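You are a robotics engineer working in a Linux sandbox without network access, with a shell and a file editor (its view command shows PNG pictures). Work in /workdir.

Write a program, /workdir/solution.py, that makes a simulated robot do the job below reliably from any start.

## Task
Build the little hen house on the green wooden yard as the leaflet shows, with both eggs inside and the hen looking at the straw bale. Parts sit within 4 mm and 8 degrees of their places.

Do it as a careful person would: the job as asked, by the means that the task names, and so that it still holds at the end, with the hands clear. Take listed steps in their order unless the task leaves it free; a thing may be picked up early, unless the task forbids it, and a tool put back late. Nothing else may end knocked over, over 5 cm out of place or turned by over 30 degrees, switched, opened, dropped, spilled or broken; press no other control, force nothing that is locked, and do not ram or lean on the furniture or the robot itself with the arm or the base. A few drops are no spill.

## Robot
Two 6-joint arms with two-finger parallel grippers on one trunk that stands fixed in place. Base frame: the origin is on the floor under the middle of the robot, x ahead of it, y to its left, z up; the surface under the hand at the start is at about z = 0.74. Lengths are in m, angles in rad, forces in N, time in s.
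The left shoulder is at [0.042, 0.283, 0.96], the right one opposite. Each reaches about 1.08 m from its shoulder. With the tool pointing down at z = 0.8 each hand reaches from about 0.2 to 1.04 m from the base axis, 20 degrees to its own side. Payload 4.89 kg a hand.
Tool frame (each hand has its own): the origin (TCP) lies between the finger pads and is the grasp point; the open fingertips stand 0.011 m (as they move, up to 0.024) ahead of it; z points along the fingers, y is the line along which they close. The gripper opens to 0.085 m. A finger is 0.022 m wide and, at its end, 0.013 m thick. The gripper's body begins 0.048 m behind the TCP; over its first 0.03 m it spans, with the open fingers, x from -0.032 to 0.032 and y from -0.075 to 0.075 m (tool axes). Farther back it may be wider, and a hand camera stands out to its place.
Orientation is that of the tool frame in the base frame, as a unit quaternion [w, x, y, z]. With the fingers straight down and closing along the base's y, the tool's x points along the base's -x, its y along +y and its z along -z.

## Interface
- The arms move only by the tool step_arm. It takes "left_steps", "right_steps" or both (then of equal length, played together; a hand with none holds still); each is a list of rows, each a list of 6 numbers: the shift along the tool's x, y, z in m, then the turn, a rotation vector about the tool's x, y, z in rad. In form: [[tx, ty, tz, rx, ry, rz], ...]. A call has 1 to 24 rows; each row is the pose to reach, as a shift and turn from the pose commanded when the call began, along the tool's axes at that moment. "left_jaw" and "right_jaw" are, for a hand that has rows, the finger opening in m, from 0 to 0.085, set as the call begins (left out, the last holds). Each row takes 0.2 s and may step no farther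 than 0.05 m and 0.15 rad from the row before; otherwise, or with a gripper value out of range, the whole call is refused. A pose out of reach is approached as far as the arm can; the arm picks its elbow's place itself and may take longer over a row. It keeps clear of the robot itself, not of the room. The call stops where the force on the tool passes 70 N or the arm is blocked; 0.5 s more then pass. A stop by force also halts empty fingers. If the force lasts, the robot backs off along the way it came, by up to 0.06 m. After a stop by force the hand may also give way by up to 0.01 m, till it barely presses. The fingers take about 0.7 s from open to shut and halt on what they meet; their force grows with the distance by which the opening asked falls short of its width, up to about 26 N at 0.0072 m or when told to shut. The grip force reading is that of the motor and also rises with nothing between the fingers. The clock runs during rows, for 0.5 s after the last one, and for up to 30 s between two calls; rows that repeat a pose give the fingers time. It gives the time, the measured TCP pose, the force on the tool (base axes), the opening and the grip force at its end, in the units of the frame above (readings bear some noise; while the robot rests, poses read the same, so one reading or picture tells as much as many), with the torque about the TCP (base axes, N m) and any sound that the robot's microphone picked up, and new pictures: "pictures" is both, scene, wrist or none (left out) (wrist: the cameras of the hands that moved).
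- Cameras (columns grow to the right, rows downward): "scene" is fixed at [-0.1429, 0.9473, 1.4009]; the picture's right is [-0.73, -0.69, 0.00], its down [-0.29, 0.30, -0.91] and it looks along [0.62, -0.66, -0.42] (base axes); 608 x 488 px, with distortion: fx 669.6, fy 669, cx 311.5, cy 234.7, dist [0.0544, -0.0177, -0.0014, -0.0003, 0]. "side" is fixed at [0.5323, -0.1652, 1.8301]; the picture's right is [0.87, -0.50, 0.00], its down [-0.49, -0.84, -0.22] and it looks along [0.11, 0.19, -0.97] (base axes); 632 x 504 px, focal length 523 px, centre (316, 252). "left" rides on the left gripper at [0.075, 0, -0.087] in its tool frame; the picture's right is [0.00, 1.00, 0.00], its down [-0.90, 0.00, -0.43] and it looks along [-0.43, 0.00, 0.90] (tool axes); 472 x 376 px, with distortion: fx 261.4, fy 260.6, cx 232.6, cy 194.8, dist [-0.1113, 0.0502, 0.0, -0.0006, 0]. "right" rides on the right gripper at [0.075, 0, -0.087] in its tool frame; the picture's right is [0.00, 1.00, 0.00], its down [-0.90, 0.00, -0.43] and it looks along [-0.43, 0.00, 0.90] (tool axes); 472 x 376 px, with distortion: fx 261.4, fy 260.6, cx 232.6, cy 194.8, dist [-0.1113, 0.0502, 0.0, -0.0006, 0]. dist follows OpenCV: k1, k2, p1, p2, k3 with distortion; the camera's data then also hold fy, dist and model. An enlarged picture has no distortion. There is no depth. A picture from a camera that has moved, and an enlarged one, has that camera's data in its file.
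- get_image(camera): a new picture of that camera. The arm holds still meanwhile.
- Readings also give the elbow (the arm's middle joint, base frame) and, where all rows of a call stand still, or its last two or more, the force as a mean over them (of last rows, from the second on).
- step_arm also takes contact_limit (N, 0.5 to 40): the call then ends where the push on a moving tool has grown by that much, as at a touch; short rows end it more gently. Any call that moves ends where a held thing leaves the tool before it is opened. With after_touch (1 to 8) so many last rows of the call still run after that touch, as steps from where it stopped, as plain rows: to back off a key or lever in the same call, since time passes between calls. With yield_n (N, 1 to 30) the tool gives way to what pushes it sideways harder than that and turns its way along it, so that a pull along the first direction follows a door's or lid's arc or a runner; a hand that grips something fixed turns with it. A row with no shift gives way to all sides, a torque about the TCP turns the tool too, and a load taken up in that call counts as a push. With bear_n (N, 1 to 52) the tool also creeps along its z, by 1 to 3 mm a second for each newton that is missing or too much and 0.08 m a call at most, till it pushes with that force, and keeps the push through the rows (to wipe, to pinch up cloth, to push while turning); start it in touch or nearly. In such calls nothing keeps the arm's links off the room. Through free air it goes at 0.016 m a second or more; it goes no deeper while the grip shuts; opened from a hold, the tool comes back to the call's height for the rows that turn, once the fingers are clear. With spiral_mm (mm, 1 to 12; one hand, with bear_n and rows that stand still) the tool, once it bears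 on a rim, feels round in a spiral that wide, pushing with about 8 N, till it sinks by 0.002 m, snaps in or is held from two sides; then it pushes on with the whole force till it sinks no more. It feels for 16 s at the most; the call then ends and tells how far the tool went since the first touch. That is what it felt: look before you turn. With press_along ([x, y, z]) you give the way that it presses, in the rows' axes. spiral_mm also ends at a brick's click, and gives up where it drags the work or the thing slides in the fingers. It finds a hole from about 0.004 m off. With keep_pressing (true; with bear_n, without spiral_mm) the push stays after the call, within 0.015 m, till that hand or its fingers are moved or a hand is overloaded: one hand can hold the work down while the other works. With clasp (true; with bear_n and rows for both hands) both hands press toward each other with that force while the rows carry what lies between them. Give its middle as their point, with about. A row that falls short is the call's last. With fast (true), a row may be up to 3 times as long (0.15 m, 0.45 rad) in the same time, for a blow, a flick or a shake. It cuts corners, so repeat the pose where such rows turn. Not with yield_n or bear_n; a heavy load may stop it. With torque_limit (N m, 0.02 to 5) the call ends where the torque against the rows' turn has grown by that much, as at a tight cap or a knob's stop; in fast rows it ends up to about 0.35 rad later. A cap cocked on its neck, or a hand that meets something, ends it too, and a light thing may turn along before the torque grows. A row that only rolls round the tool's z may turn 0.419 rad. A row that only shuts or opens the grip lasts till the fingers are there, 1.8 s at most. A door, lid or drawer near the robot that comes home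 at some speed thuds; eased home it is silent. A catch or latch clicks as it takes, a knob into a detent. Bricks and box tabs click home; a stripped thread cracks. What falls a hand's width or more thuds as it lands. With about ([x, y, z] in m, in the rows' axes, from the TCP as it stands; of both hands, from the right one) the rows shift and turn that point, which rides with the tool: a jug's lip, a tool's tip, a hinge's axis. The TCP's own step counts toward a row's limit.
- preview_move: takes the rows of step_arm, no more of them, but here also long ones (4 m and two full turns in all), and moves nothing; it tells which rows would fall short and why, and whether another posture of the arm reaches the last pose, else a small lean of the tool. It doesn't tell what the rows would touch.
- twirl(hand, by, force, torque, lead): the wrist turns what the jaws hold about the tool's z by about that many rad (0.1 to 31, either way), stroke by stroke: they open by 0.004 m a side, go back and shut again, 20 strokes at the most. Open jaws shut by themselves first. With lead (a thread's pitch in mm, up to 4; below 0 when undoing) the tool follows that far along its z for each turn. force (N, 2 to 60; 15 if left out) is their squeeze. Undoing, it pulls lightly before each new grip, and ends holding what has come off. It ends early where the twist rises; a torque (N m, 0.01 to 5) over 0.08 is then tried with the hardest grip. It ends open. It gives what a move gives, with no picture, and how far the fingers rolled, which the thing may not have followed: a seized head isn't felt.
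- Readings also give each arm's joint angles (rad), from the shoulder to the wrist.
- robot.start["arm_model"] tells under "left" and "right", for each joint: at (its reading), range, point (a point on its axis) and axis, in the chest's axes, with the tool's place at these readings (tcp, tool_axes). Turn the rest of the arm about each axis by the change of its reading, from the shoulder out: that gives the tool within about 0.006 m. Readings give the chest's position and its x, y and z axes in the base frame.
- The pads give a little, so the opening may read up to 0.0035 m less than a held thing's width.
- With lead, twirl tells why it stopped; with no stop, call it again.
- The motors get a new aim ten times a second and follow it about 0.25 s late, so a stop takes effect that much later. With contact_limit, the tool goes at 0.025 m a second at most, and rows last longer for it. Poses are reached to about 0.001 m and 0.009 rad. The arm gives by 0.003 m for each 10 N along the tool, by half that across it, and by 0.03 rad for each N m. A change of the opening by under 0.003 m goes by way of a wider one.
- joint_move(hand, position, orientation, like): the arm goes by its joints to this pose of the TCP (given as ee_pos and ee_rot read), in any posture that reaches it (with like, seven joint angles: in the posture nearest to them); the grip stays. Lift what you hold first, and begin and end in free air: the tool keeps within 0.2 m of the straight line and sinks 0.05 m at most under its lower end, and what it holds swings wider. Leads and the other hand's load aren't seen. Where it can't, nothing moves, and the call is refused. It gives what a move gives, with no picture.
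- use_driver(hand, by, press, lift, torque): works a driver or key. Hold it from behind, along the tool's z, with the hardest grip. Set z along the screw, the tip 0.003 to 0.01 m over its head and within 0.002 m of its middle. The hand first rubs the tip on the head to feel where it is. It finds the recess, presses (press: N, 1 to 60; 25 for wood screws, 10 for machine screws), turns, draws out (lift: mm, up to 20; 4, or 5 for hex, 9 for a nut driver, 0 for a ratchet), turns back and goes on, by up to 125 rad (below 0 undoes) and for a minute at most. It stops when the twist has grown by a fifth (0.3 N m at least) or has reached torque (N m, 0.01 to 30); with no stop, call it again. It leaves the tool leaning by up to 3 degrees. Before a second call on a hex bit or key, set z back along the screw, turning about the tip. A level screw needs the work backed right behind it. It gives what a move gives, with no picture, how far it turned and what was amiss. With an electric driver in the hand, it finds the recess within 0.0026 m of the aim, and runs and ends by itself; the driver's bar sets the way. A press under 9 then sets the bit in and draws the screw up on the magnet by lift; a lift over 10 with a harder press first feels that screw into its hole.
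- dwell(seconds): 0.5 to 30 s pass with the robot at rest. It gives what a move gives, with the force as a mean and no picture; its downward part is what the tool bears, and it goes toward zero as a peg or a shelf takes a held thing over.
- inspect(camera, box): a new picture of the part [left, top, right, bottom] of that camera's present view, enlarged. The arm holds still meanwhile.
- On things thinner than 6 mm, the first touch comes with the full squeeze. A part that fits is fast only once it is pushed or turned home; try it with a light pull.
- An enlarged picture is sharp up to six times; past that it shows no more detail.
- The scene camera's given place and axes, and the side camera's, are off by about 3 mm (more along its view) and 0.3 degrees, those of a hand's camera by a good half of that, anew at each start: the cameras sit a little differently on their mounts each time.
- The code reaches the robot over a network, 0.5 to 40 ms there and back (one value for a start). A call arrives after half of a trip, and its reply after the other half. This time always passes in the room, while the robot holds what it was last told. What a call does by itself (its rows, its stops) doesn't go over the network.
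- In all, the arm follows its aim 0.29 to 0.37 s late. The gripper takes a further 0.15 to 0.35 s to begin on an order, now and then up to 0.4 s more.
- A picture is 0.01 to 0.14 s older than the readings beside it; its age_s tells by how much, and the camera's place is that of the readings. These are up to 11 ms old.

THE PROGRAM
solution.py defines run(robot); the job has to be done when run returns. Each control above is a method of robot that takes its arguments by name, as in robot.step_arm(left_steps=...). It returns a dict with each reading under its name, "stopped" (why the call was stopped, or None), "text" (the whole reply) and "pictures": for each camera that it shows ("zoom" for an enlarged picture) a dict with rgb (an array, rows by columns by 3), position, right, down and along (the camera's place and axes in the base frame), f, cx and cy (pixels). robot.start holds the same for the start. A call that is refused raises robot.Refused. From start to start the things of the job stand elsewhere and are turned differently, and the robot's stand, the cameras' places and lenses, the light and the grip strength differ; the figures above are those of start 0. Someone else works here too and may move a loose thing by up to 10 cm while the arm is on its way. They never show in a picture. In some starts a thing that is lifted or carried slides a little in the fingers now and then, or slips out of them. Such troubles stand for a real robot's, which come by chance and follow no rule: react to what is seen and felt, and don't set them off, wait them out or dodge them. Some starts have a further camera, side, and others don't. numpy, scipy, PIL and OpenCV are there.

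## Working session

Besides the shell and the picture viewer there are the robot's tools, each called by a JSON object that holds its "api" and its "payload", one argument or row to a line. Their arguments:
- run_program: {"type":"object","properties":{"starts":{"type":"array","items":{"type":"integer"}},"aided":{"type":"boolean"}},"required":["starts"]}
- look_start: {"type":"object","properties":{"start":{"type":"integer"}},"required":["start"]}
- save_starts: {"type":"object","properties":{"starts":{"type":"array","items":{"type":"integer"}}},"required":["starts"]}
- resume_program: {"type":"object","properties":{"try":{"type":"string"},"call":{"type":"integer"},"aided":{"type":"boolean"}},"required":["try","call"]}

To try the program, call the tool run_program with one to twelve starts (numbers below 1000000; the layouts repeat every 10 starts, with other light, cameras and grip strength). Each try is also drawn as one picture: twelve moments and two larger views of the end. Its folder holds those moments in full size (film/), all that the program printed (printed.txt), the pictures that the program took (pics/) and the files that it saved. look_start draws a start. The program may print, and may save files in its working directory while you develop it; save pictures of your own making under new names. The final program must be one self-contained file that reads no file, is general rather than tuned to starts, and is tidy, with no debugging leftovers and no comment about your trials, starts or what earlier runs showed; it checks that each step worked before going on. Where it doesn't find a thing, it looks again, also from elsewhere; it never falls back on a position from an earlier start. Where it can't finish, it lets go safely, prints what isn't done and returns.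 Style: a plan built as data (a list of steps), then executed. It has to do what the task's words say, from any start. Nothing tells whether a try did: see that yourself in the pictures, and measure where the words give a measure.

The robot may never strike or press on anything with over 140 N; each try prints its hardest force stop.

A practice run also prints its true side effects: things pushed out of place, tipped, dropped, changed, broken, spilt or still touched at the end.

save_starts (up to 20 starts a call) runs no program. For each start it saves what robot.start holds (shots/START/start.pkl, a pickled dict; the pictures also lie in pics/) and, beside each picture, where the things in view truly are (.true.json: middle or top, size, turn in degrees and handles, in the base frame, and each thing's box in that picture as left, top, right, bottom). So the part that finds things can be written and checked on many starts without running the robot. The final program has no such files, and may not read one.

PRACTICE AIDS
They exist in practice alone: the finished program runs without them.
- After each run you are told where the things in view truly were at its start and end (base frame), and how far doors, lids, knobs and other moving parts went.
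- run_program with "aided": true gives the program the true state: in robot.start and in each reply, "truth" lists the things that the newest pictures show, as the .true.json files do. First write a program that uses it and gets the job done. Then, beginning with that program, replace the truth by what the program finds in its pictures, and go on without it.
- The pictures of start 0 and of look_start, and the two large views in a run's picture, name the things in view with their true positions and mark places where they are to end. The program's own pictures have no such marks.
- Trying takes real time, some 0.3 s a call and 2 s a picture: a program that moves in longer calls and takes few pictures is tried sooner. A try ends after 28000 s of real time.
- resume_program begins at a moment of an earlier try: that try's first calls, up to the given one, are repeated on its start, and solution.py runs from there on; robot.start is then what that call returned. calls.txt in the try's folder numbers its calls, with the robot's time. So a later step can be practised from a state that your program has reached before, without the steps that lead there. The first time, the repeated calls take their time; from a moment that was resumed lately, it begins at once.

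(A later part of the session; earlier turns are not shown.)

```bash
cd /workdir; ls; wc -l src/*; cat dev/b.sh; cat src/70_main.py
```

```text
dev
pics
runs
shots
solution.py
src
start0
v
   270 src/10_shapes.py
   143 src/20_parts.py
    42 src/25_plan.py
   484 src/30_vision.py
   317 src/40_robot.py
   211 src/50_grasps.py
   260 src/60_site.py
   301 src/70_main.py
  2028 total
#!/bin/bash
# dev/b.sh [final | experiment.py]
cd /workdir
if [ "$1" = final ]; then cat src/*.py > solution.py; else cat src/*.py dev/debug.py $1 > solution.py; fi
python3 -m py_compile solution.py && python3 -m pyflakes solution.py 2>/dev/null; rm -rf __pycache__; wc -l solution.py


# ---------------------------------------------------------------- building

# How a part may have slid between the pads, in the tool frame.
SLIDES = [shift_mm(x, 0, z) for x, z in ((0, 0), (0, 4), (0, 9), (-6, 0), (6, 0))]


class Builder(Site):
    """Carries out the steps."""

    def __init__(self, robot):
        super().__init__(robot)
        self.sources, self.troubles, self.misses, self.cleared = {}, Counter(), Counter(), set()

    def meeting_spots(self):
        return apply(self.yard.pose, list(itertools.product((-0.1, 0), (-0.2, 0, 0.2), (0.25,))))

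    def fetch(self, step):
        """Gets a part for a step into a hand, and tells which arm has it. One that is hemmed in is moved into the open first."""
        place = Thing(step.part, self.place(step))
        things = sorted((thing for thing in self.loose if thing.shape is step.part),
                        key=lambda thing: angle(thing.pose[:3, 2], Z) // 20 + norm(thing.centre - place.centre))
        if not things:
            raise Trouble(f"the {step.part.name} isn't to be seen")
        holds, rough = (functools.partial(whimsical, kind, 10 * self.troubles[step]) for kind in (grasps, grabs))
        for thing, drop in itertools.product(things, sorted({0, step.part.drop})):
            for pick in best_picks(self.arms, [thing, Thing(step.part, shift(z=drop) @ place.pose)], self.scene, 1, holds):
                return self.pick_up(pick)
        for thing in things:
            firsts = [pick for pick in best_picks(self.arms, [thing], self.scene, 8, holds) if pick.grasp.cost < 100]
            if passing := relay(firsts, place, self.meeting_spots(), self.scene):
                return self.pick_up(passing[0])
        for thing in things:
            firsts = [pick for arm in self.arms for pick in best_picks([arm], [thing], self.scene, 2, rough)]
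            if step in self.cleared and (passing := relay(firsts, place, self.meeting_spots(), self.scene)):
                return self.pick_up(passing[0], play=0.01)
            if firsts:
                self.put_aside(self.pick_up(min(firsts, key=lambda pick: pick.cost), play=0.02))
                self.cleared.add(step)
                raise Trouble(f'the {step.part.name} was hemmed in')
        raise Trouble(f'no hand can get at the {step.part.name}')

    def pick_up(self, pick, play=2.5 * MM):
        """Takes a loose part and lifts it clear."""
        arm, thing = pick.arm, pick.thing
        self.park(arm.other)
        self.travel(arm, pick.tool @ shift(z=-STANDOFF), pick.grasp.width + SPREAD)
        before = thing.pose
        if measure(thing, [arm.view(thing.corners)], self.scene, slack((2, 2, 0.7), (1.2, 1.2, 3))).share < 0.3:
            self.lose(thing, before)
            raise Trouble(f"the {thing.shape.name} isn't where it was")
        self.loose.remove(thing)
        try:
            self.grip(pick, play)
        except Trouble:
            self.lose(thing)
            raise
        self.sources[arm] = thing.pose
        if arm.slide(shift(z=thing.shape.depth + HOVER) @ arm.aim, pace=0.005, contact_limit=20):
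            arm.check_hold()
            raise Trouble(f"the {thing.shape.name} didn't come up freely")
        return arm

    def grip(self, pick, play, obstacles=()):
        """Goes in along the fingers and shuts them on a part; where that fails the hand comes back empty."""
        arm, width, name = pick.arm, pick.grasp.width, pick.thing.shape.name
        if not elbow_room(arm, pick.tool, width, 0, self.scene + list(obstacles), ease=0):
            raise Trouble(f'there is no room at the {name}')
        arm.settle(pick.tool @ shift(z=-STANDOFF), 1.2 * MM)
        touched = arm.slide(arm.aim @ shift(z=STANDOFF), pace=0.004, contact_limit=4)
        if norm(difference(pick.tool, arm.tool)[:3]) < (3 if touched else 6) * MM:
            arm.settle(pick.tool, 0.7 * MM)
            arm.set_jaw(0)
            if arm.width > 1.5 * MM and abs(arm.width - width) < play:
                arm.held = Thing(pick.thing.shape, inverse(pick.twin @ pick.grasp.tool))
                return
        self.withdraw(arm, max(width, arm.width) + SPREAD)
        raise Trouble(f'the fingers missed the {name}')

    def withdraw(self, arm, opening):
        """Opens the fingers and backs out along them."""
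        arm.held = None
        arm.set_jaw(opening)
        arm.slide(arm.aim @ shift(z=-STANDOFF), pace=0.008, rest=2)

    def gauge(self, arm, supports=(), busy=(), wary=False):
        """Measures how a part lies in the fingers, with the other hand watching, and how its supports stand.

        Tells how far the part was from where it was thought to be."""
        thing, watcher = arm.now.load[0], arm.other
        below = Thing(thing.shape, shift(z=-HOVER) @ thing.pose)
        points = np.vstack([thing.corners, below.corners])
        views = [arm.view(points)]
        if self.watch(watcher, [thing, below], [views[0].eye], [arm.now, *busy]):
            views = [arm.view(points), watcher.view(points)]
        before, swivel = thing.corners, 4 if thing.shape.rounds else 1
        for size in (1, 3, 6):
            guesses = [Thing(thing.shape, arm.tool @ slide @ arm.held.pose) for slide in SLIDES]
            leeway = slack(size * np.array([1.5, 0.5, 1.5]), size * np.array([swivel, 2, swivel]))
            thing, seen = rated(guesses, views, self.scene, leeway, arm.tool[:3, :3])[0]
            if seen.share > 0.42:
                break
        else:
            self.put_aside(arm)
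            raise Trouble(f'the {thing.shape.name} has shifted far in the fingers')
        unknowns = [Unknown(pose(other.centre), slack(0.6, 0.8), [other]) for other in (thing, *supports)]
        unknowns += [Unknown(np.eye(4), slack(0.15, 0.03), views=[view]) for view in views]
        fit([thing, self.yard, *supports], views, self.scene + [thing], unknowns, (1, 0.5))
        arm.held.pose = inverse(arm.tool) @ thing.pose
        if wary and any(likeness(other, views, self.scene + [thing]).weight < -60 for other in (self.yard, *supports)):
            raise Trouble(f'the place for the {thing.shape.name} has moved')
        return norm(thing.corners - before).max()

    def placing(self, arm, step):
        """The best tool pose that brings the held part into its place; None if there is no room for any."""
        costs = []
        for twin in step.part.twins:
            tool = self.place(step) @ twin @ inverse(arm.held.pose)
            room = elbow_room(arm, shift(z=2 * MM + step.part.drop) @ tool, arm.width, step.part.depth + HOVER, self.scene, ease=0.3)
            if room and angle(tool[:3, 2], -Z) < 92:
                costs.append((min(strain(arm, tool), 90) + CRAMP / room + 0.1 * turn_between(tool, arm.aim), tool))
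        return min(costs, key=lambda pair: pair[0], default=(0, None))[1]

    def hand_over(self, giver, step):
        """Passes the held part to the other hand, in a grasp that suits its place."""
        part, grasp = step.part, Grasp(step.part, inverse(giver.held.pose), giver.width, 0)
        first = Pick(0, giver, giver.now.load[0], np.eye(4), grasp)
        passing = relay([first], Thing(part, self.place(step)), self.meeting_spots(), self.scene)
        if passing is None:
            self.put_aside(giver)
            raise Trouble(f"the {part.name} can't be put in as it is held")
        second, taker = passing[1], giver.other
        self.park(taker)
        self.travel(giver, second.thing.pose @ grasp.tool)
        self.gauge(giver)
        second.thing.pose = giver.tool @ giver.held.pose
        self.travel(taker, second.tool @ shift(z=-STANDOFF), second.grasp.width + SPREAD)
        if measure(second.thing, [arm.view(second.thing.corners) for arm in self.arms], self.scene, slack(1.5, 3)).share < 0.3:
            raise Trouble(f'the {part.name} has shifted in the fingers')
        self.grip(second, 2.5 * MM, [giver.now.hand])
        self.sources[taker] = self.sources[giver]
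        self.withdraw(giver, giver.width + SPREAD)
        self.park(giver)
        return taker

    def insert(self, arm, tool):
        """Feels the held part into its place, where the tool has the given pose; it comes back up if the part won't go in."""
        depth, corners = arm.held.shape.depth, apply(tool, arm.held.corners)
        tip = apply(inverse(tool), np.r_[apply(tool, arm.held.centre)[:2], corners[:, 2].min()])

        def height():
            return apply(arm.tool, tip)[2] - apply(tool, tip)[2]

        def lower(distance, pace, force):
            touched = arm.slide(shift(z=-distance) @ arm.aim, pace, contact_limit=force)
            arm.check_hold()
            return touched

        ready = shift(z=depth + 2.5 * MM) @ tool
        arm.settle(shift(z=depth + HOVER) @ tool, 1 * MM, tip)
        blocked = lower(HOVER - 2.5 * MM, 3 * MM, 3) and height() > depth + 4 * MM
        for feel in () if blocked else (False, False, True):
            arm.settle(ready, 0.3 * MM, tip)
            lower(6 * MM, 1.2 * MM, 3)
            if feel and height() > depth - 2 * MM:
                arm.follow([arm.aim] * 3, bear_n=5, spiral_mm=2, press_along=(-arm.aim[2, :3]).tolist())
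            if height() < depth - 2 * MM:
                for force in (6, 12):
                    lower(max(height() - 4 * MM, 0), 4 * MM, force)
                    lower(min(height(), 6 * MM) + 1.5 * MM, 1.5 * MM, force)
                    if height() < 1.2 * MM:
                        return True
                if height() < max(min(3 * MM, depth / 3), arm.held.shape.drop):
                    return True
                break
            arm.slide(shift(z=ready[2, 3] - arm.tool[2, 3]) @ arm.aim)
        arm.slide(shift(z=depth + HOVER - height()) @ arm.aim, pace=0.005, rest=2)
        return False

    def build(self, step):
        """Puts a step's part into its place, lets go and checks it there."""
        arm = next((arm for arm in self.arms if arm.held), None) or self.fetch(step)
        if arm.held.shape is not step.part:
            self.put_aside(arm)
            raise Trouble(f'the {step.name} has to go in first')
        rise = shift(z=step.part.depth + HOVER)
        for _ in range(7):
            tool = self.placing(arm, step)
            if tool is None:
                arm = self.hand_over(arm, step)
                continue
            if norm(difference(rise @ tool, arm.tool)) > 0.3 or not way(arm, rise @ tool, self.scene):
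                self.park(arm.other)
            self.travel(arm, rise @ tool)
            busy = [arm.posture(matrix, arm.width + SPREAD, ease=0) for matrix in (tool, tool @ shift(z=-STANDOFF))]
            if self.gauge(arm, [self.built[name] for name in step.on], list(filter(None, busy)), not self.troubles[step]) > 4 * MM:
                continue
            tool = self.placing(arm, step)
            if tool is not None and norm(difference(rise @ tool, arm.tool)) < 0.15:
                if self.insert(arm, tool):
                    return self.leave(arm, step)
                self.misses[step] += 1
                if self.misses[step] % 3:
                    raise Trouble(f"the {step.name} didn't go in")
                break
        self.put_aside(arm)
        raise Trouble(f"the {step.name} won't go in")

    def leave(self, arm, step):
        """Lets go of a part in its place and looks whether it sits there."""
        thing = arm.now.load[0]
        self.withdraw(arm, arm.width + SPREAD)
        self.loose.append(thing)
        seen = measure(thing, [hand.view(thing.corners) for hand in self.arms], self.scene, slack(1, 1.5))
        if seen.share < 0.35 or not self.sits(thing, step):
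            seen = measure(thing, self.look_around([thing]), self.scene, slack(2, 4))
        if seen.share < 0.3:
            self.lose(thing)
        elif self.sits(thing, step):
            self.loose.remove(thing)
            self.built[step.name] = thing
            return
        raise Trouble(f"the {step.name} doesn't sit in its place")

    def put_aside(self, arm):
        """Sets the held part down on the nearest open spot, where it will be looked at afresh.

        One that is on its side is turned with its top toward the robot, so that a leaning hand can stand it up."""
        thing, things = arm.now.load[0], [other for other in self.scene if other.shape not in TABLES]
        grid = np.array([(x * MM, y * MM, BOARD_TOP * MM) for x in range(-110, 130, 20) for y in range(-360, 370, 20)])
        spots, fronts = (apply(self.yard.pose, grid - ahead * X) for ahead in (0, 0.06))
        room = np.min([other.shape.distance(apply(inverse(other.pose), points)) for other in things for points in (spots, fronts)], 0)
        order = np.argsort(10 * np.maximum(thing.shape.radius + 0.04 - room, 0) + norm(spots - thing.centre))
        up = thing.pose[:3, 2]
        self.park(arm.other)
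        for yaw, spot in itertools.product([180 - heading(up)] * int(abs(up[2]) < 0.7) + [0], spots[order[:40]]):
            above = shift(*spot) @ turn(Z, yaw) @ shift(*-np.r_[thing.centre[:2], arm.now.lowest - 0.03]) @ arm.aim
            low = arm.posture(shift(z=-0.025) @ above, arm.width, arm.held)
            if low and low.room(things, 2 * MM) > MM and way(arm, above, self.scene):
                self.travel(arm, above)
                arm.slide(shift(z=-0.045) @ arm.aim, pace=0.003, contact_limit=3)
                self.lose(arm.now.load[0])
                return self.withdraw(arm, arm.width + 2 * SPREAD)

    def recover(self):
        """After trouble: finds out what the hands still hold, what still stands, and where lost parts lie."""
        for arm in self.arms:
            if arm.held:
                thing = arm.now.load[0]
                arm.set_jaw(0)
                if arm.width < 1.5 * MM:
                    self.lose(thing, self.sources[arm])
                    arm.held = None
            arm.get_clear(self.scene)
        if self.yard is None:
            self.find_yard()
        else:
            self.follow_yard()
        self.find_lost()
        self.review()

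    def work(self):
        """Goes through the plan; a step whose part has come out of its place is done again."""
        settled = False
        while max(self.troubles.values(), default=0) < 10:
            step = next(iter(self.to_do), None)
            try:
                if not settled:
                    self.recover()
                    settled = True
                elif step:
                    self.build(step)
                else:
                    self.review()
                    if not self.to_do:
                        return
                    raise Trouble('a part has left its place')
            except Trouble as trouble:
                print(f'{step.name if step else "last look"}: {trouble}')
                self.troubles[step] += 1
                settled = False

    def finish(self):
        """Lets go of whatever is still held, takes the hands away and says what isn't done."""
        for arm in self.arms:
            for action in [self.put_aside] * bool(arm.held) + [self.park]:
                with contextlib.suppress(Trouble):
                    action(arm)
        print(f'Not done: {", ".join(step.name for step in self.to_do)}.' if self.to_do else 'All parts have been put in.')
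        if self.unseen:
            print(f'No longer to be seen: {", ".join(sorted(self.unseen))}.')


def run(robot):
    cv2.setNumThreads(1)
    builder = Builder(robot)
    try:
        builder.work()
    finally:
        builder.finish()
```

```bash
cd /workdir; cat src/50_grasps.py src/60_site.py
```

```text
# ---------------------------------------------------------------- grasps

BITES = np.array([2, 3, 4.5, 6, 8, 10, 13, 17, 22, 28, 36, 44]) * MM
SPREAD = 0.007      # how much wider than a part the fingers stand around it
STANDOFF = 0.06     # from how far back the hand comes in along its fingers
HOVER = 0.02        # how high over the rim of its place a part is held for measuring
ROOMY = 0.006       # more room than this around the hand is no better
CRAMP = 0.018       # divided by the room around the hand, this adds to a grasp's cost


@dataclass(eq=False)
class Grasp:
    """A tool pose in a part's frame, the width between the pads there, and how poor a hold it gives."""
    part: Part
    tool: np.ndarray
    width: float
    cost: float

    def fits(self):
        """Whether the hand gets there without touching the part."""
        stages = [(0, 2 * MM)] + [(back, SPREAD) for back in (0, 0.012, 0.025, 0.04)]
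        hands = (hand_at(self.tool @ shift(z=-back), self.width + spread, PADDING // 2) for back, spread in stages)
        return all(gap(hand, [Thing(self.part, np.eye(4))], 0.6 * MM) > 0.5 * MM for hand in hands)


def pinch_grasps(part, shape, axis, width, middle):
    """The grasps that close along an axis on a part, or on a piece of it, from where its faces meet the pads."""
    balance = np.average([solid.centre for solid in part.solids], 0, [solid.volume for solid in part.solids])
    steps, up = np.arange(-shape.radius, shape.radius, MM), unit(np.cross(axis, X if abs(axis @ X) < 0.9 else Y))
    origin = shape.centre + axis * (axis @ (middle - shape.centre))
    contact = origin + (steps[:, None, None] * up + steps[:, None] * np.cross(axis, up)).reshape(-1, 3)
    for side in (axis, -axis):
        contact = contact[shape.distance(contact + side * (width / 2 - 0.6 * MM)) < 0]
        contact = contact[shape.distance(contact + side * (width / 2 + 0.6 * MM)) > 0]
    for degrees in range(0, 360, 15):
        axes = turn(axis, degrees)[:3, :3] @ np.c_[np.cross(axis, up), axis, up]
        across, plane, deep = (contact @ axes).T
        for offset in (across.min() + across.max()) / 2 + np.arange(-6, 7) * max(4 * MM, part.radius / 7):
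            strip = np.abs(across - offset) < 0.011
            if not strip.any() or not across.min() - 6 * MM < offset < across.max() + 6 * MM:
                continue
            for tip in deep[strip].min() + BITES[BITES < np.ptp(deep[strip]) + 8 * MM]:
                touched = contact[strip & (deep < tip) & (deep > tip - 0.037)]
                if len(touched) >= 12:
                    lever, off_pad = touched.mean(0) - balance, abs((touched.mean(0) @ axes)[0] - offset)
                    cost = 300 / np.sqrt(len(touched)) * (1 + norm(lever) / 0.05)
                    cost += (0.6 * abs(lever @ np.cross(axis, Z)) + off_pad) / MM
                    tool = pose(axes @ (offset, plane[0], tip - tip_depth(width)), axes)
                    yield from (Grasp(part, tool @ roll, width, cost) for roll in about_z(2))


@functools.cache
def grasp_stock(part):
    """A part's grasps on flat faces, and those on its round solids."""
    flat = [pinch_grasps(part, part, axis, width * MM, np.array(middle) * MM) for axis, width, middle in part.pinches]
    rounds = [pinch_grasps(part, Shape(part.solids[index]), axis, width * MM, np.zeros(3)) for axis, width, index in part.rounds]
    return list(itertools.chain(*flat)), list(itertools.chain(*rounds))


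def grasps(thing):
    """The ways to hold a part; those on round solids are turned to close level, as the part lies."""
    flat, rounds = grasp_stock(thing.shape)
    up = thing.pose[2, :3]
    level = turn(Z, heading(up) + 90 if abs(up[2]) < 0.95 else -heading(thing.pose[:3, 0]))
    return flat + [replace(grasp, tool=level @ grasp.tool) for grasp in rounds]


def grabs(thing):
    """Rough holds from above, on whatever lies between the pads, for a part that offers no proper grasp."""
    points, found = apply(thing.pose, thing.shape.wire), []
    yaws = heading(min(thing.pose[:3, :3].T, key=lambda axis: abs(axis[2]))) + np.arange(0, 180, 15)
    for anchor, yaw, offset, bite in itertools.product(spread_out(points, 20), yaws, (-0.007, 0, 0.007), BITES[1:6:2]):
        tips = shift(*anchor) @ turn(Z, yaw) @ DOWN @ shift(offset, 0, bite)
        local = apply(inverse(tips), points)
        local = local[(np.abs(local[:, 0]) < 0.011) & (local[:, 2] < 0)]
        local = local[np.argsort(local[:, 1])]
        pieces = np.split(local, np.flatnonzero(np.diff(local[:, 1]) > 0.02) + 1)
        piece = min(pieces, key=lambda piece: np.abs(piece[:, 1]).min())
        low, high = piece[0, 1], piece[-1, 1]
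        contacts = [piece[np.abs(piece[:, 1] - side) < MM] for side in (low, high)]
        one, other = (contact.mean(0) for contact in contacts)
        skew, margin = angle(unit(other - one), Y), min(-one[2], -other[2], 0.011 - abs(one[0]), 0.011 - abs(other[0]))
        if 2 * MM < high - low < OPEN - SPREAD and skew < 30 and margin > MM:
            tool = inverse(thing.pose) @ tips @ shift(0, (low + high) / 2, -tip_depth(high - low))
            rocking = 0.022 - max(np.ptp(contact[:, 0]) for contact in contacts)
            cost = 1.5 * skew + 80 * MM / margin + (0.5 * norm(anchor - thing.centre) + 1.5 * rocking) / MM
            found += [Grasp(thing.shape, tool @ roll, high - low, cost) for roll in about_z(2)]
    return found


def whimsical(holds, whim, thing):
    """The holds on a thing with their costs raised at random by up to a whim, so that a second try need not repeat the first."""
    return [replace(grasp, cost=grasp.cost + DICE.uniform(0, min(whim, 30))) for grasp in holds(thing)] if whim else holds(thing)


def elbow_room(arm, tool, width, rise, scene, ease=1.0):
    """The room that an arm has at a grasp, on the way in along its fingers and rising by a height; 0 if out of reach."""
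    stages = [(tool @ shift(z=-back), width + SPREAD) for back in (0, 0.015, 0.03, STANDOFF)]
    stages += [(shift(z=height) @ tool, width) for height in np.linspace(0, rise, int(rise / 0.015) + 2)]
    room = ROOMY
    for matrix, opening in stages:
        posture = arm.posture(matrix, opening, ease=ease)
        room = posture.room(scene, room) if posture else 0
        if room < 0.7 * MM * ease:
            return 0
    return room


@functools.cache
def feelers(hand):
    return spread_out(hand.wire[hand.wire[:, 2] > -0.12], 150)


def blocked(hand, scene):
    """A quick first test: whether any of a few points of a hand lies inside a thing."""
    points = apply(hand.pose, feelers(hand.shape))
    return any(thing.shape.clearance(apply(inverse(thing.pose), points), MM) < 0 for thing in scene)


class Access:
    """What it costs an arm to hold a thing with each of some grasps, on the best of the thing's twins."""

    def __init__(self, arm, thing, choice, scene):
        self.arm, self.thing, self.grasps = arm, thing, choice
        self.others, self.rise = [other for other in scene if other is not thing], thing.shape.depth + HOVER
        self.near = sorted(self.others, key=lambda other: other.shape.distance(apply(inverse(other.pose), [thing.centre]))[0])[:12]
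        self.tools = (thing.pose @ np.array(thing.shape.twins))[:, None] @ np.array([grasp.tool for grasp in choice])
        self.strains = np.maximum(strain(arm, self.tools), strain(arm, shift(z=self.rise) @ self.tools))
        self.least = self.strains.min(0) + CRAMP / ROOMY

    def best(self, index):
        """The cost and the twin for the grasp with this index; None if it can't be taken."""
        grasp, least, twin = self.grasps[index], np.inf, None
        for option in np.argsort(self.strains[:, index]):
            tool, cost = self.tools[option, index], self.strains[option, index]
            if cost + CRAMP / ROOMY >= least - 1:
                break
            if not blocked(hand_at(tool, grasp.width + SPREAD, PADDING), self.near) and grasp.fits:
                room = elbow_room(self.arm, tool, grasp.width, self.rise, self.others)
                if room and cost + CRAMP / room < least:
                    least, twin = cost + CRAMP / room, self.thing.shape.twins[option]
        return None if twin is None else (least, twin)


@dataclass
class Pick:
    """An arm, a thing, and the grasp to take on one of its twins."""
    cost: float
    arm: Arm
    thing: Thing
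    twin: np.ndarray
    grasp: Grasp

    @property
    def tool(self):
        return self.thing.pose @ self.twin @ self.grasp.tool


def best_picks(arms, things, scene, count, holds=grasps):
    """The best few unlike picks of the first of some things, with grasps that the arm can take on all of them."""
    every, found = holds(things[0]), []
    if not every:
        return []
    accesses = [[Access(arm, thing, every, scene) for thing in things] for arm in arms]
    bounds = np.array([[grasp.cost for grasp in every] + sum(access.least for access in row) for row in accesses])
    for which, index in zip(*np.unravel_index(np.argsort(bounds, axis=None)[:np.isfinite(bounds).sum()], bounds.shape)):
        arm, grasp = arms[which], every[index]
        if len(found) >= count and bounds[which, index] > found[count - 1].cost - 1:
            break
        if count > 1 and any(pick.arm is arm and np.abs(pick.grasp.tool - grasp.tool).max(0) @ (0, 1, 1, 70) < 0.5 for pick in found):
            continue
        results = list(itertools.takewhile(bool, (access.best(index) for access in reversed(accesses[which]))))
        if len(results) == len(things):
            found.append(Pick(grasp.cost + sum(cost for cost, _ in results), arm, things[0], results[-1][1], grasp))
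            found.sort(key=lambda pick: pick.cost)
    return found[:count]


def meeting(first, second, spots, scene):
    """A pose for a part, at one of the spots, where two arms can hold it; each is an (arm, tool on the part, width)."""
    rotations = Rotation.random(6000, random_state=DICE).as_matrix()
    poses = np.array([pose(spot, rotation) for spot, rotation in zip(itertools.cycle(spots), rotations)])
    costs = sum(np.maximum(strain(arm, poses @ tool), strain(arm, poses @ tool @ shift(z=-STANDOFF))) ** 2
                for arm, tool, _ in (first, second))
    for matrix in poses[np.argsort(costs)[:min(np.isfinite(costs).sum(), 150)]]:
        giving, taking = ([arm.posture(matrix @ tool @ shift(z=-back), width + SPREAD) for back in (0, STANDOFF)]
                          for arm, tool, width in (first, second))
        if (all(one.arm_room(other, 0.03) > 0.025 for one in giving for other in taking)
                and all(posture.room(scene, 0.03) > 0.025 for posture in giving + taking)):
            return matrix
    return None


def relay(firsts, place, spots, scene):
    """A way from one of some picks to the place through the other hand: that pick, and the other hand's at their meeting."""
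    for few, many in ((0, 40), (40, 250)):
        seconds = {arm: best_picks([arm], [place], scene, many)[few:] for arm in {first.arm.other for first in firsts}}
        pairs = [(first, second, twin) for first in firsts for second in seconds[first.arm.other] for twin in place.shape.twins]
        for first, second, twin in sorted(pairs, key=lambda pair: pair[0].cost + pair[1].cost):
            holds = [(pick.arm, turned @ pick.grasp.tool, pick.grasp.width) for pick, turned in ((first, first.twin), (second, twin))]
            giving, taking = ([hand_at(tool @ shift(z=-back), width + spread, padding)
                               for back, spread in ((0, 0), (0, SPREAD), (0.02, SPREAD), (0.04, SPREAD))]
                              for (_, tool, width), padding in zip(holds, (0, PADDING)))
            if all(gap(hand, giving, 4 * MM) > 3 * MM for hand in taking):
                matrix = meeting(*holds, spots, scene)
                if matrix is not None:
                    return first, Pick(second.cost, second.arm, Thing(place.shape, matrix), twin, second.grasp)
    return None


# ---------------------------------------------------------------- knowing where things are

# Places for the left hand's camera as x, y, z, yaw, pitch; the right hand mirrors them.
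# The lookouts are in the base frame, the others in the yard's.
LOOKOUTS = [(0.48, 0.18, 1.2, 0, 38), (0.65, 0.4, 1.2, -70, 40), (0.4, 0.15, 1.3, 0, 25)]
AROUND_YARD = [(-0.11, 0, 0.27, 0, 23), (-0.075, -0.11, 0.26, 70, 33), (-0.075, 0.11, 0.26, -70, 33), (-0.24, 0, 0.23, 0, 50)]
OVER_TABLE = [(-0.08, 0.08, 0.33, 0, 55), (-0.15, 0.17, 0.33, 0, 25), (-0.15, 0.4, 0.33, 0, 25), (0, 0.44, 0.33, -15, 48),
              (0.15, 0.36, 0.33, 130, 25), (0.15, 0.12, 0.33, 130, 25)]
TABLE_MIDDLE, TABLE_EXTENT = (0.05, 0, TABLE_TOP * MM), (0.27, 0.55)
SIDE_MIDDLE, SIDE_EXTENT = (0.05, -0.65, TABLE_TOP * MM), (0.27, 0.14)
STEPS = {step.name: step for step in PLAN}


class Site:
    """What the robot knows of the table, and its ways of looking at it.

    A part is loose, built in (by its step's name), held by an arm, or lost; a lost one has poses where it may be.
    `unseen` names the steps whose parts were built in and can since be seen neither there nor elsewhere."""

    def __init__(self, robot):
        self.arms = Body(robot).arms
        self.yard, self.fixed, self.loose, self.built, self.lost, self.unseen = None, [], [], {}, [], set()

    @property
    def scene(self):
        return self.fixed + self.loose + list(self.built.values())

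    @property
    def sight(self):
        """All that may show in a picture."""
        return self.scene + [thing for arm in self.arms for thing in arm.now.load]

    @property
    def table(self):
        """The middle of the table's top."""
        return apply(self.yard.pose, TABLE_MIDDLE)

    @property
    def to_do(self):
        return [step for step in PLAN if step.name not in self.built]

    def travel(self, arm, goal, jaw=None):
        """Takes a hand to a pose through the air; it feels its way on the last stretch, down among the things."""
        if jaw is not None:
            arm.jaw = jaw
        postures = way(arm, goal, self.scene)
        if postures is None:
            raise Trouble(f'the {arm.side} hand has no free way')
        tools = [posture.tool for posture in postures]
        aloft = max([1] + [index + 1 for index, posture in enumerate(postures) if posture.lowest > SKYLINE])
        if arm.follow(tools[:aloft], jaw=jaw, rest=1) or tools[aloft:] and arm.follow(tools[aloft:], contact_limit=15):
            if arm.held:
                arm.check_hold()
            raise Trouble(f'the {arm.side} arm was stopped on its way')

    def park(self, arm):
        """Takes a hand out of the way; one that holds a part stays low over the table, beside the yard."""
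        goals = [parking(arm)]
        if arm.held:
            spots = apply(self.yard.pose, [(-0.05, y * arm.sign, 0) for y in (0.3, 0.24)])
            goals = [shift(*(spot - arm.now.load[0].centre)[:2], SKYLINE + 0.03 - arm.now.lowest) @ arm.aim for spot in spots]
            goals = [goal for goal in goals if way(arm, goal, self.scene)]
        if goals and norm(arm.aim[:3, 3] - goals[0][:3, 3]) > 0.01:
            self.travel(arm, goals[0])

    def tour(self, frame, stations, points=None):
        """Pictures from each free hand at each of some stations."""
        views = []
        for arm in self.arms:
            self.park(arm.other)
            for x, y, z, yaw, pitch in () if arm.held else stations:
                goal = reachable(arm, frame @ camera_at(np.array([x, y * arm.sign, z]), yaw * arm.sign, pitch))
                if way(arm, goal, self.scene):
                    self.travel(arm, goal, OPEN)
                    views.append(arm.view(points))
        return views

    def watch(self, arm, things, eyes, busy=()):
        """Takes a hand to where it sees some things from a new side, clear of the postures that the other arm will take."""
        points = spread_out(np.vstack([apply(thing.pose, thing.shape.wire) for thing in things]), 60)
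        distance = 0.17 + 0.6 * norm(np.ptp(points, axis=0))
        hands = [thing for posture in busy for thing in posture.things]
        blockers = [thing for thing in self.scene if thing not in things] + [arm.other.now.hand] + arm.other.now.load
        for tool in viewpoints(arm, points, blockers, eyes, min(distance, 0.33)):
            there = arm.posture(tool, OPEN)
            if (there.room(self.scene + hands, 0.025) > 0.02
                    and all(there.arm_room(posture, 0.03) > 0.025 for posture in busy) and way(arm, tool, self.scene)):
                self.travel(arm, tool, OPEN)
                return True
        return False

    def look_around(self, things, count=3):
        """Pictures of some things from several sides, by the nearer hand."""
        arm = min(self.arms, key=lambda arm: norm(things[0].centre - arm.chain.base) + bool(arm.held))
        self.park(arm.other)
        views = []
        while len(views) < count and self.watch(arm, things, [view.eye for view in views]):
            views.append(arm.view(np.vstack([thing.corners for thing in things])))
        return views

    def spot_yard(self, yaws):
        """The yard as seen from afar."""
        for station in LOOKOUTS:
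            views = self.tour(np.eye(4), [station])
            yard, seen = level_candidates(YARD, views, [], np.array([0.7, 0, 0.775]), (0.35, 0.5), yaws)[0]
            if seen.share > 0.25:
                return yard
        raise Trouble("the yard isn't to be seen")

    def find_yard(self):
        """Finds the yard, then learns from it its exact pose, how the cameras sit on the hands and their colour casts."""
        yard = self.spot_yard(np.arange(0, 360, 3))
        views = self.tour(yard.pose, AROUND_YARD, yard.corners)
        mounts = [Unknown(np.eye(4), slack(2, 0.3), views=[view for view in views if view.camera == arm.side]) for arm in self.arms]
        if not all(mount.views for mount in mounts):
            raise Trouble("a hand can't get near the yard")
        before = [mount.views[0].pose for mount in mounts]
        fit([yard], views, [], [Unknown(yard.pose, slack((20, 20, 8), (0.01, 0.01, 2)), [yard])] + mounts, (6, 4, 2, 1, 0.5))
        if likeness(yard, views, []).share < 0.5:
            raise Trouble("the yard isn't where it seemed to be")
        for arm, mount, first in zip(self.arms, mounts, before):
            arm.mount, arm.gains = arm.mount @ inverse(first) @ mount.views[0].pose, white_balance(mount.views)
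        self.yard, self.fixed = yard, [yard] + [Thing(shape, yard.pose) for shape in (BRACKETS, *TABLES)]

    def follow_yard(self):
        """Looks whether the yard has been moved; if so, all that stands on its board is taken to have moved with it."""
        riders = [thing for thing in self.scene if thing.shape is not LEAFLET]
        for from_afar in (False, True):
            if from_afar:
                twist = difference(self.spot_yard(heading(self.yard.pose[:3, 0]) + np.arange(-60, 60, 3)).pose, self.yard.pose)
                Unknown(shift(*self.yard.pose[:3, 3]), None, riders).advance(twist * (1, 1, 0, 0, 0, 1))
            views, unknown = self.look_around([self.yard]), Unknown(self.yard.pose, slack((3, 3, 0.3), (0.01, 0.01, 1.5)), riders)
            align(self.yard, views, self.sight, unknown)
            fit([self.yard], views, self.sight, [unknown], (1.5, 0.7))
            if likeness(self.yard, views, self.sight).share > 0.35:
                return
        raise Trouble("the yard isn't to be seen")

    def survey(self):
        """Looks over the table for the leaflet, the holders and all parts that aren't known yet."""
        frame = self.yard.pose @ shift(*DICE.normal(size=3) * (0.015, 0.015, 0))
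        views, known = self.tour(frame, OVER_TABLE), [thing.shape for thing in self.fixed]
        if LEAFLET not in known:
            centre, yaws = apply(self.yard.pose, (0.27, 0, -0.026)), heading(self.yard.pose[:3, 0]) + np.arange(-30, 30)
            leaflet, seen = level_candidates(LEAFLET, views, self.sight, centre, (0.15, 0.3), yaws)[0]
            self.fixed += [leaflet] * bool(seen.share > 0.32)
        for shape in SEATS:
            if shape not in known:
                self.find_holder(shape, views)
        for part in sorted(self.missing(), key=lambda part: -part.radius * (part.colour != WOOD)):
            if not self.find(part, views, self.table, TABLE_EXTENT):
                self.find(part, views, apply(self.yard.pose, SIDE_MIDDLE), SIDE_EXTENT)

    def find_holder(self, shape, views):
        """Seeks a holder in pictures, then looks from close by what stands in it."""
        found = level_candidates(shape, views, self.sight, self.table + 0.025 * Z, TABLE_EXTENT, np.arange(-90, 90, 2))
        others = [thing for thing in self.fixed if thing.shape not in TABLES]
        for holder in [thing for thing, seen in found if seen.share > 0.2 and gap(thing, others, MM) > -3 * MM]:
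            tall = [Thing(part, holder.pose @ seat) for part, seats in SEATS[shape].items() for seat in seats]
            close = self.look_around([holder] + tall)
            measure(holder, close, self.sight, slack(1, (0.01, 0.01, 0.5)))
            parts = seated_parts(holder, close, self.sight + [holder], self.missing())
            if parts or likeness(holder, close, self.sight).share > 0.6:
                self.fixed.append(holder)
                self.loose += parts
                return

    def missing(self):
        """The parts of the plan that are nowhere to be had."""
        known = self.loose + list(self.built.values()) + [arm.held for arm in self.arms if arm.held]
        return list((Counter(step.part for step in PLAN) - Counter(thing.shape for thing in known)).elements())

    def find(self, part, views, centre, extent, hints=()):
        """Seeks a part in pictures, and makes sure of each find from close by."""
        found = loose_candidates(part, views, self.sight, centre, extent)
        found += rated([Thing(part, hint) for hint in hints], views, self.sight, slack(3, 4))
        places = [shift(*thing.centre) for thing, seen in sorted(found, key=lambda pair: -pair[1].share) if seen.share > 0.1]
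        for place in distinct(places, part.radius, 1, 3):
            near = [thing for thing, _ in found if norm(thing.centre - place[:3, 3]) < part.radius]
            close = self.look_around(near)
            below = np.r_[place[:2, 3], centre[2]]
            options = loose_candidates(part, close, self.sight, below, (part.radius + 0.03,) * 2)
            thing, seen = max(options + rated(near, close, self.sight, slack(2, 4)), key=lambda pair: pair[1].weight)
            if seen.share > 0.42 and gap(thing, self.loose + list(self.built.values()), MM) > -3 * MM:
                self.loose.append(thing)
                return True
        return False

    def lose(self, thing, *hints):
        """Notes that a part is no longer where it was known to be."""
        self.loose = [other for other in self.loose if other is not thing]
        self.built = {name: other for name, other in self.built.items() if other is not thing}
        self.lost.append((thing, [thing.pose, *hints]))

    def find_lost(self):
        """Seeks each lost part near where it was last; failing that, or if the next step lacks its part, all over the table."""
        sought = [thing.shape for thing, _ in self.lost] + [step.part for step in self.to_do[:1]]
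        while self.lost:
            thing, hints = self.lost.pop()
            below = np.r_[thing.centre[:2], self.table[2]]
            self.find(thing.shape, self.look_around([Thing(PATCH, shift(*below))], 4), below, (0.2, 0.2), hints)
        if set(sought) & set(self.missing()):
            self.survey()
        for step, thing in itertools.product(PLAN, list(self.loose)):
            if step.name not in self.built and thing.shape is step.part and self.sits(thing, step):
                self.loose.remove(thing)
                self.built[step.name] = thing

    def checked(self, thing, views):
        """A part measured anew, as it was if the pictures say little, or None if they show that it is gone."""
        again = Thing(thing.shape, thing.pose)
        seen = measure(again, views, [other for other in self.sight if other is not thing], slack(1.5, 2))
        return None if seen.refutes else again if seen.weight > 40 else thing

    def review(self):
        """Looks at the house again, and from close by at any part in doubt. A part that has gone is sought."""
        views = self.look_around(list(self.built.values())) if self.built else []
        for step in reversed(PLAN):
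            if step.name not in self.built or step.under in self.built or step.name in self.unseen:
                continue
            thing = self.built[step.name]
            again = self.checked(thing, views)
            if not again or not self.sits(again, step):
                again = self.checked(thing, self.look_around([thing]))
            if again:
                thing.pose = again.pose
                if not self.sits(thing, step):
                    self.loose.append(self.built.pop(step.name))
                continue
            self.lose(thing)
            self.find_lost()
            if step.part in self.missing() and step.name not in self.built:
                self.built[step.name] = thing
                self.unseen.add(step.name)

    def sits(self, thing, step):
        """Whether a part is in its step's place; since it can't sink into that, seeming too low counts for less.

        Its pose becomes that of the twin which is turned like the place."""
        place = self.yard.pose @ step.place
        thing.pose = min((thing.pose @ twin for twin in thing.shape.twins), key=lambda matrix: turn_between(matrix, place))
        turned = angle(thing.pose[:3, 2], Z) / 2 if step.part is EGG else turn_between(thing.pose, place)
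        off = thing.centre - apply(place, step.part.centre)
        return norm(off * (1, 1, 1 if off[2] > 0 else 0.5)) < 3 * MM and turned < 6

    def place(self, step):
        """Where a step's part has to go, given how the parts that receive it really stand."""
        planned, actual = [], []
        for name in step.on:
            corners = self.built[name].shape.corners
            top = corners[corners[:, 2] > corners[:, 2].max() - 12 * MM]
            planned += list(apply(self.yard.pose @ STEPS[name].place, top))
            actual += list(apply(self.built[name].pose, top))
        if not planned:
            return self.yard.pose @ step.place
        before, after = np.mean(planned, 0), np.mean(actual, 0)
        yaw = np.cross(planned - before, actual - after)[:, 2].sum() / ((planned - before)[:, :2] ** 2).sum()
        return shift(*after) @ turn(Z, yaw / DEG) @ shift(*-before) @ self.yard.pose @ step.place
```

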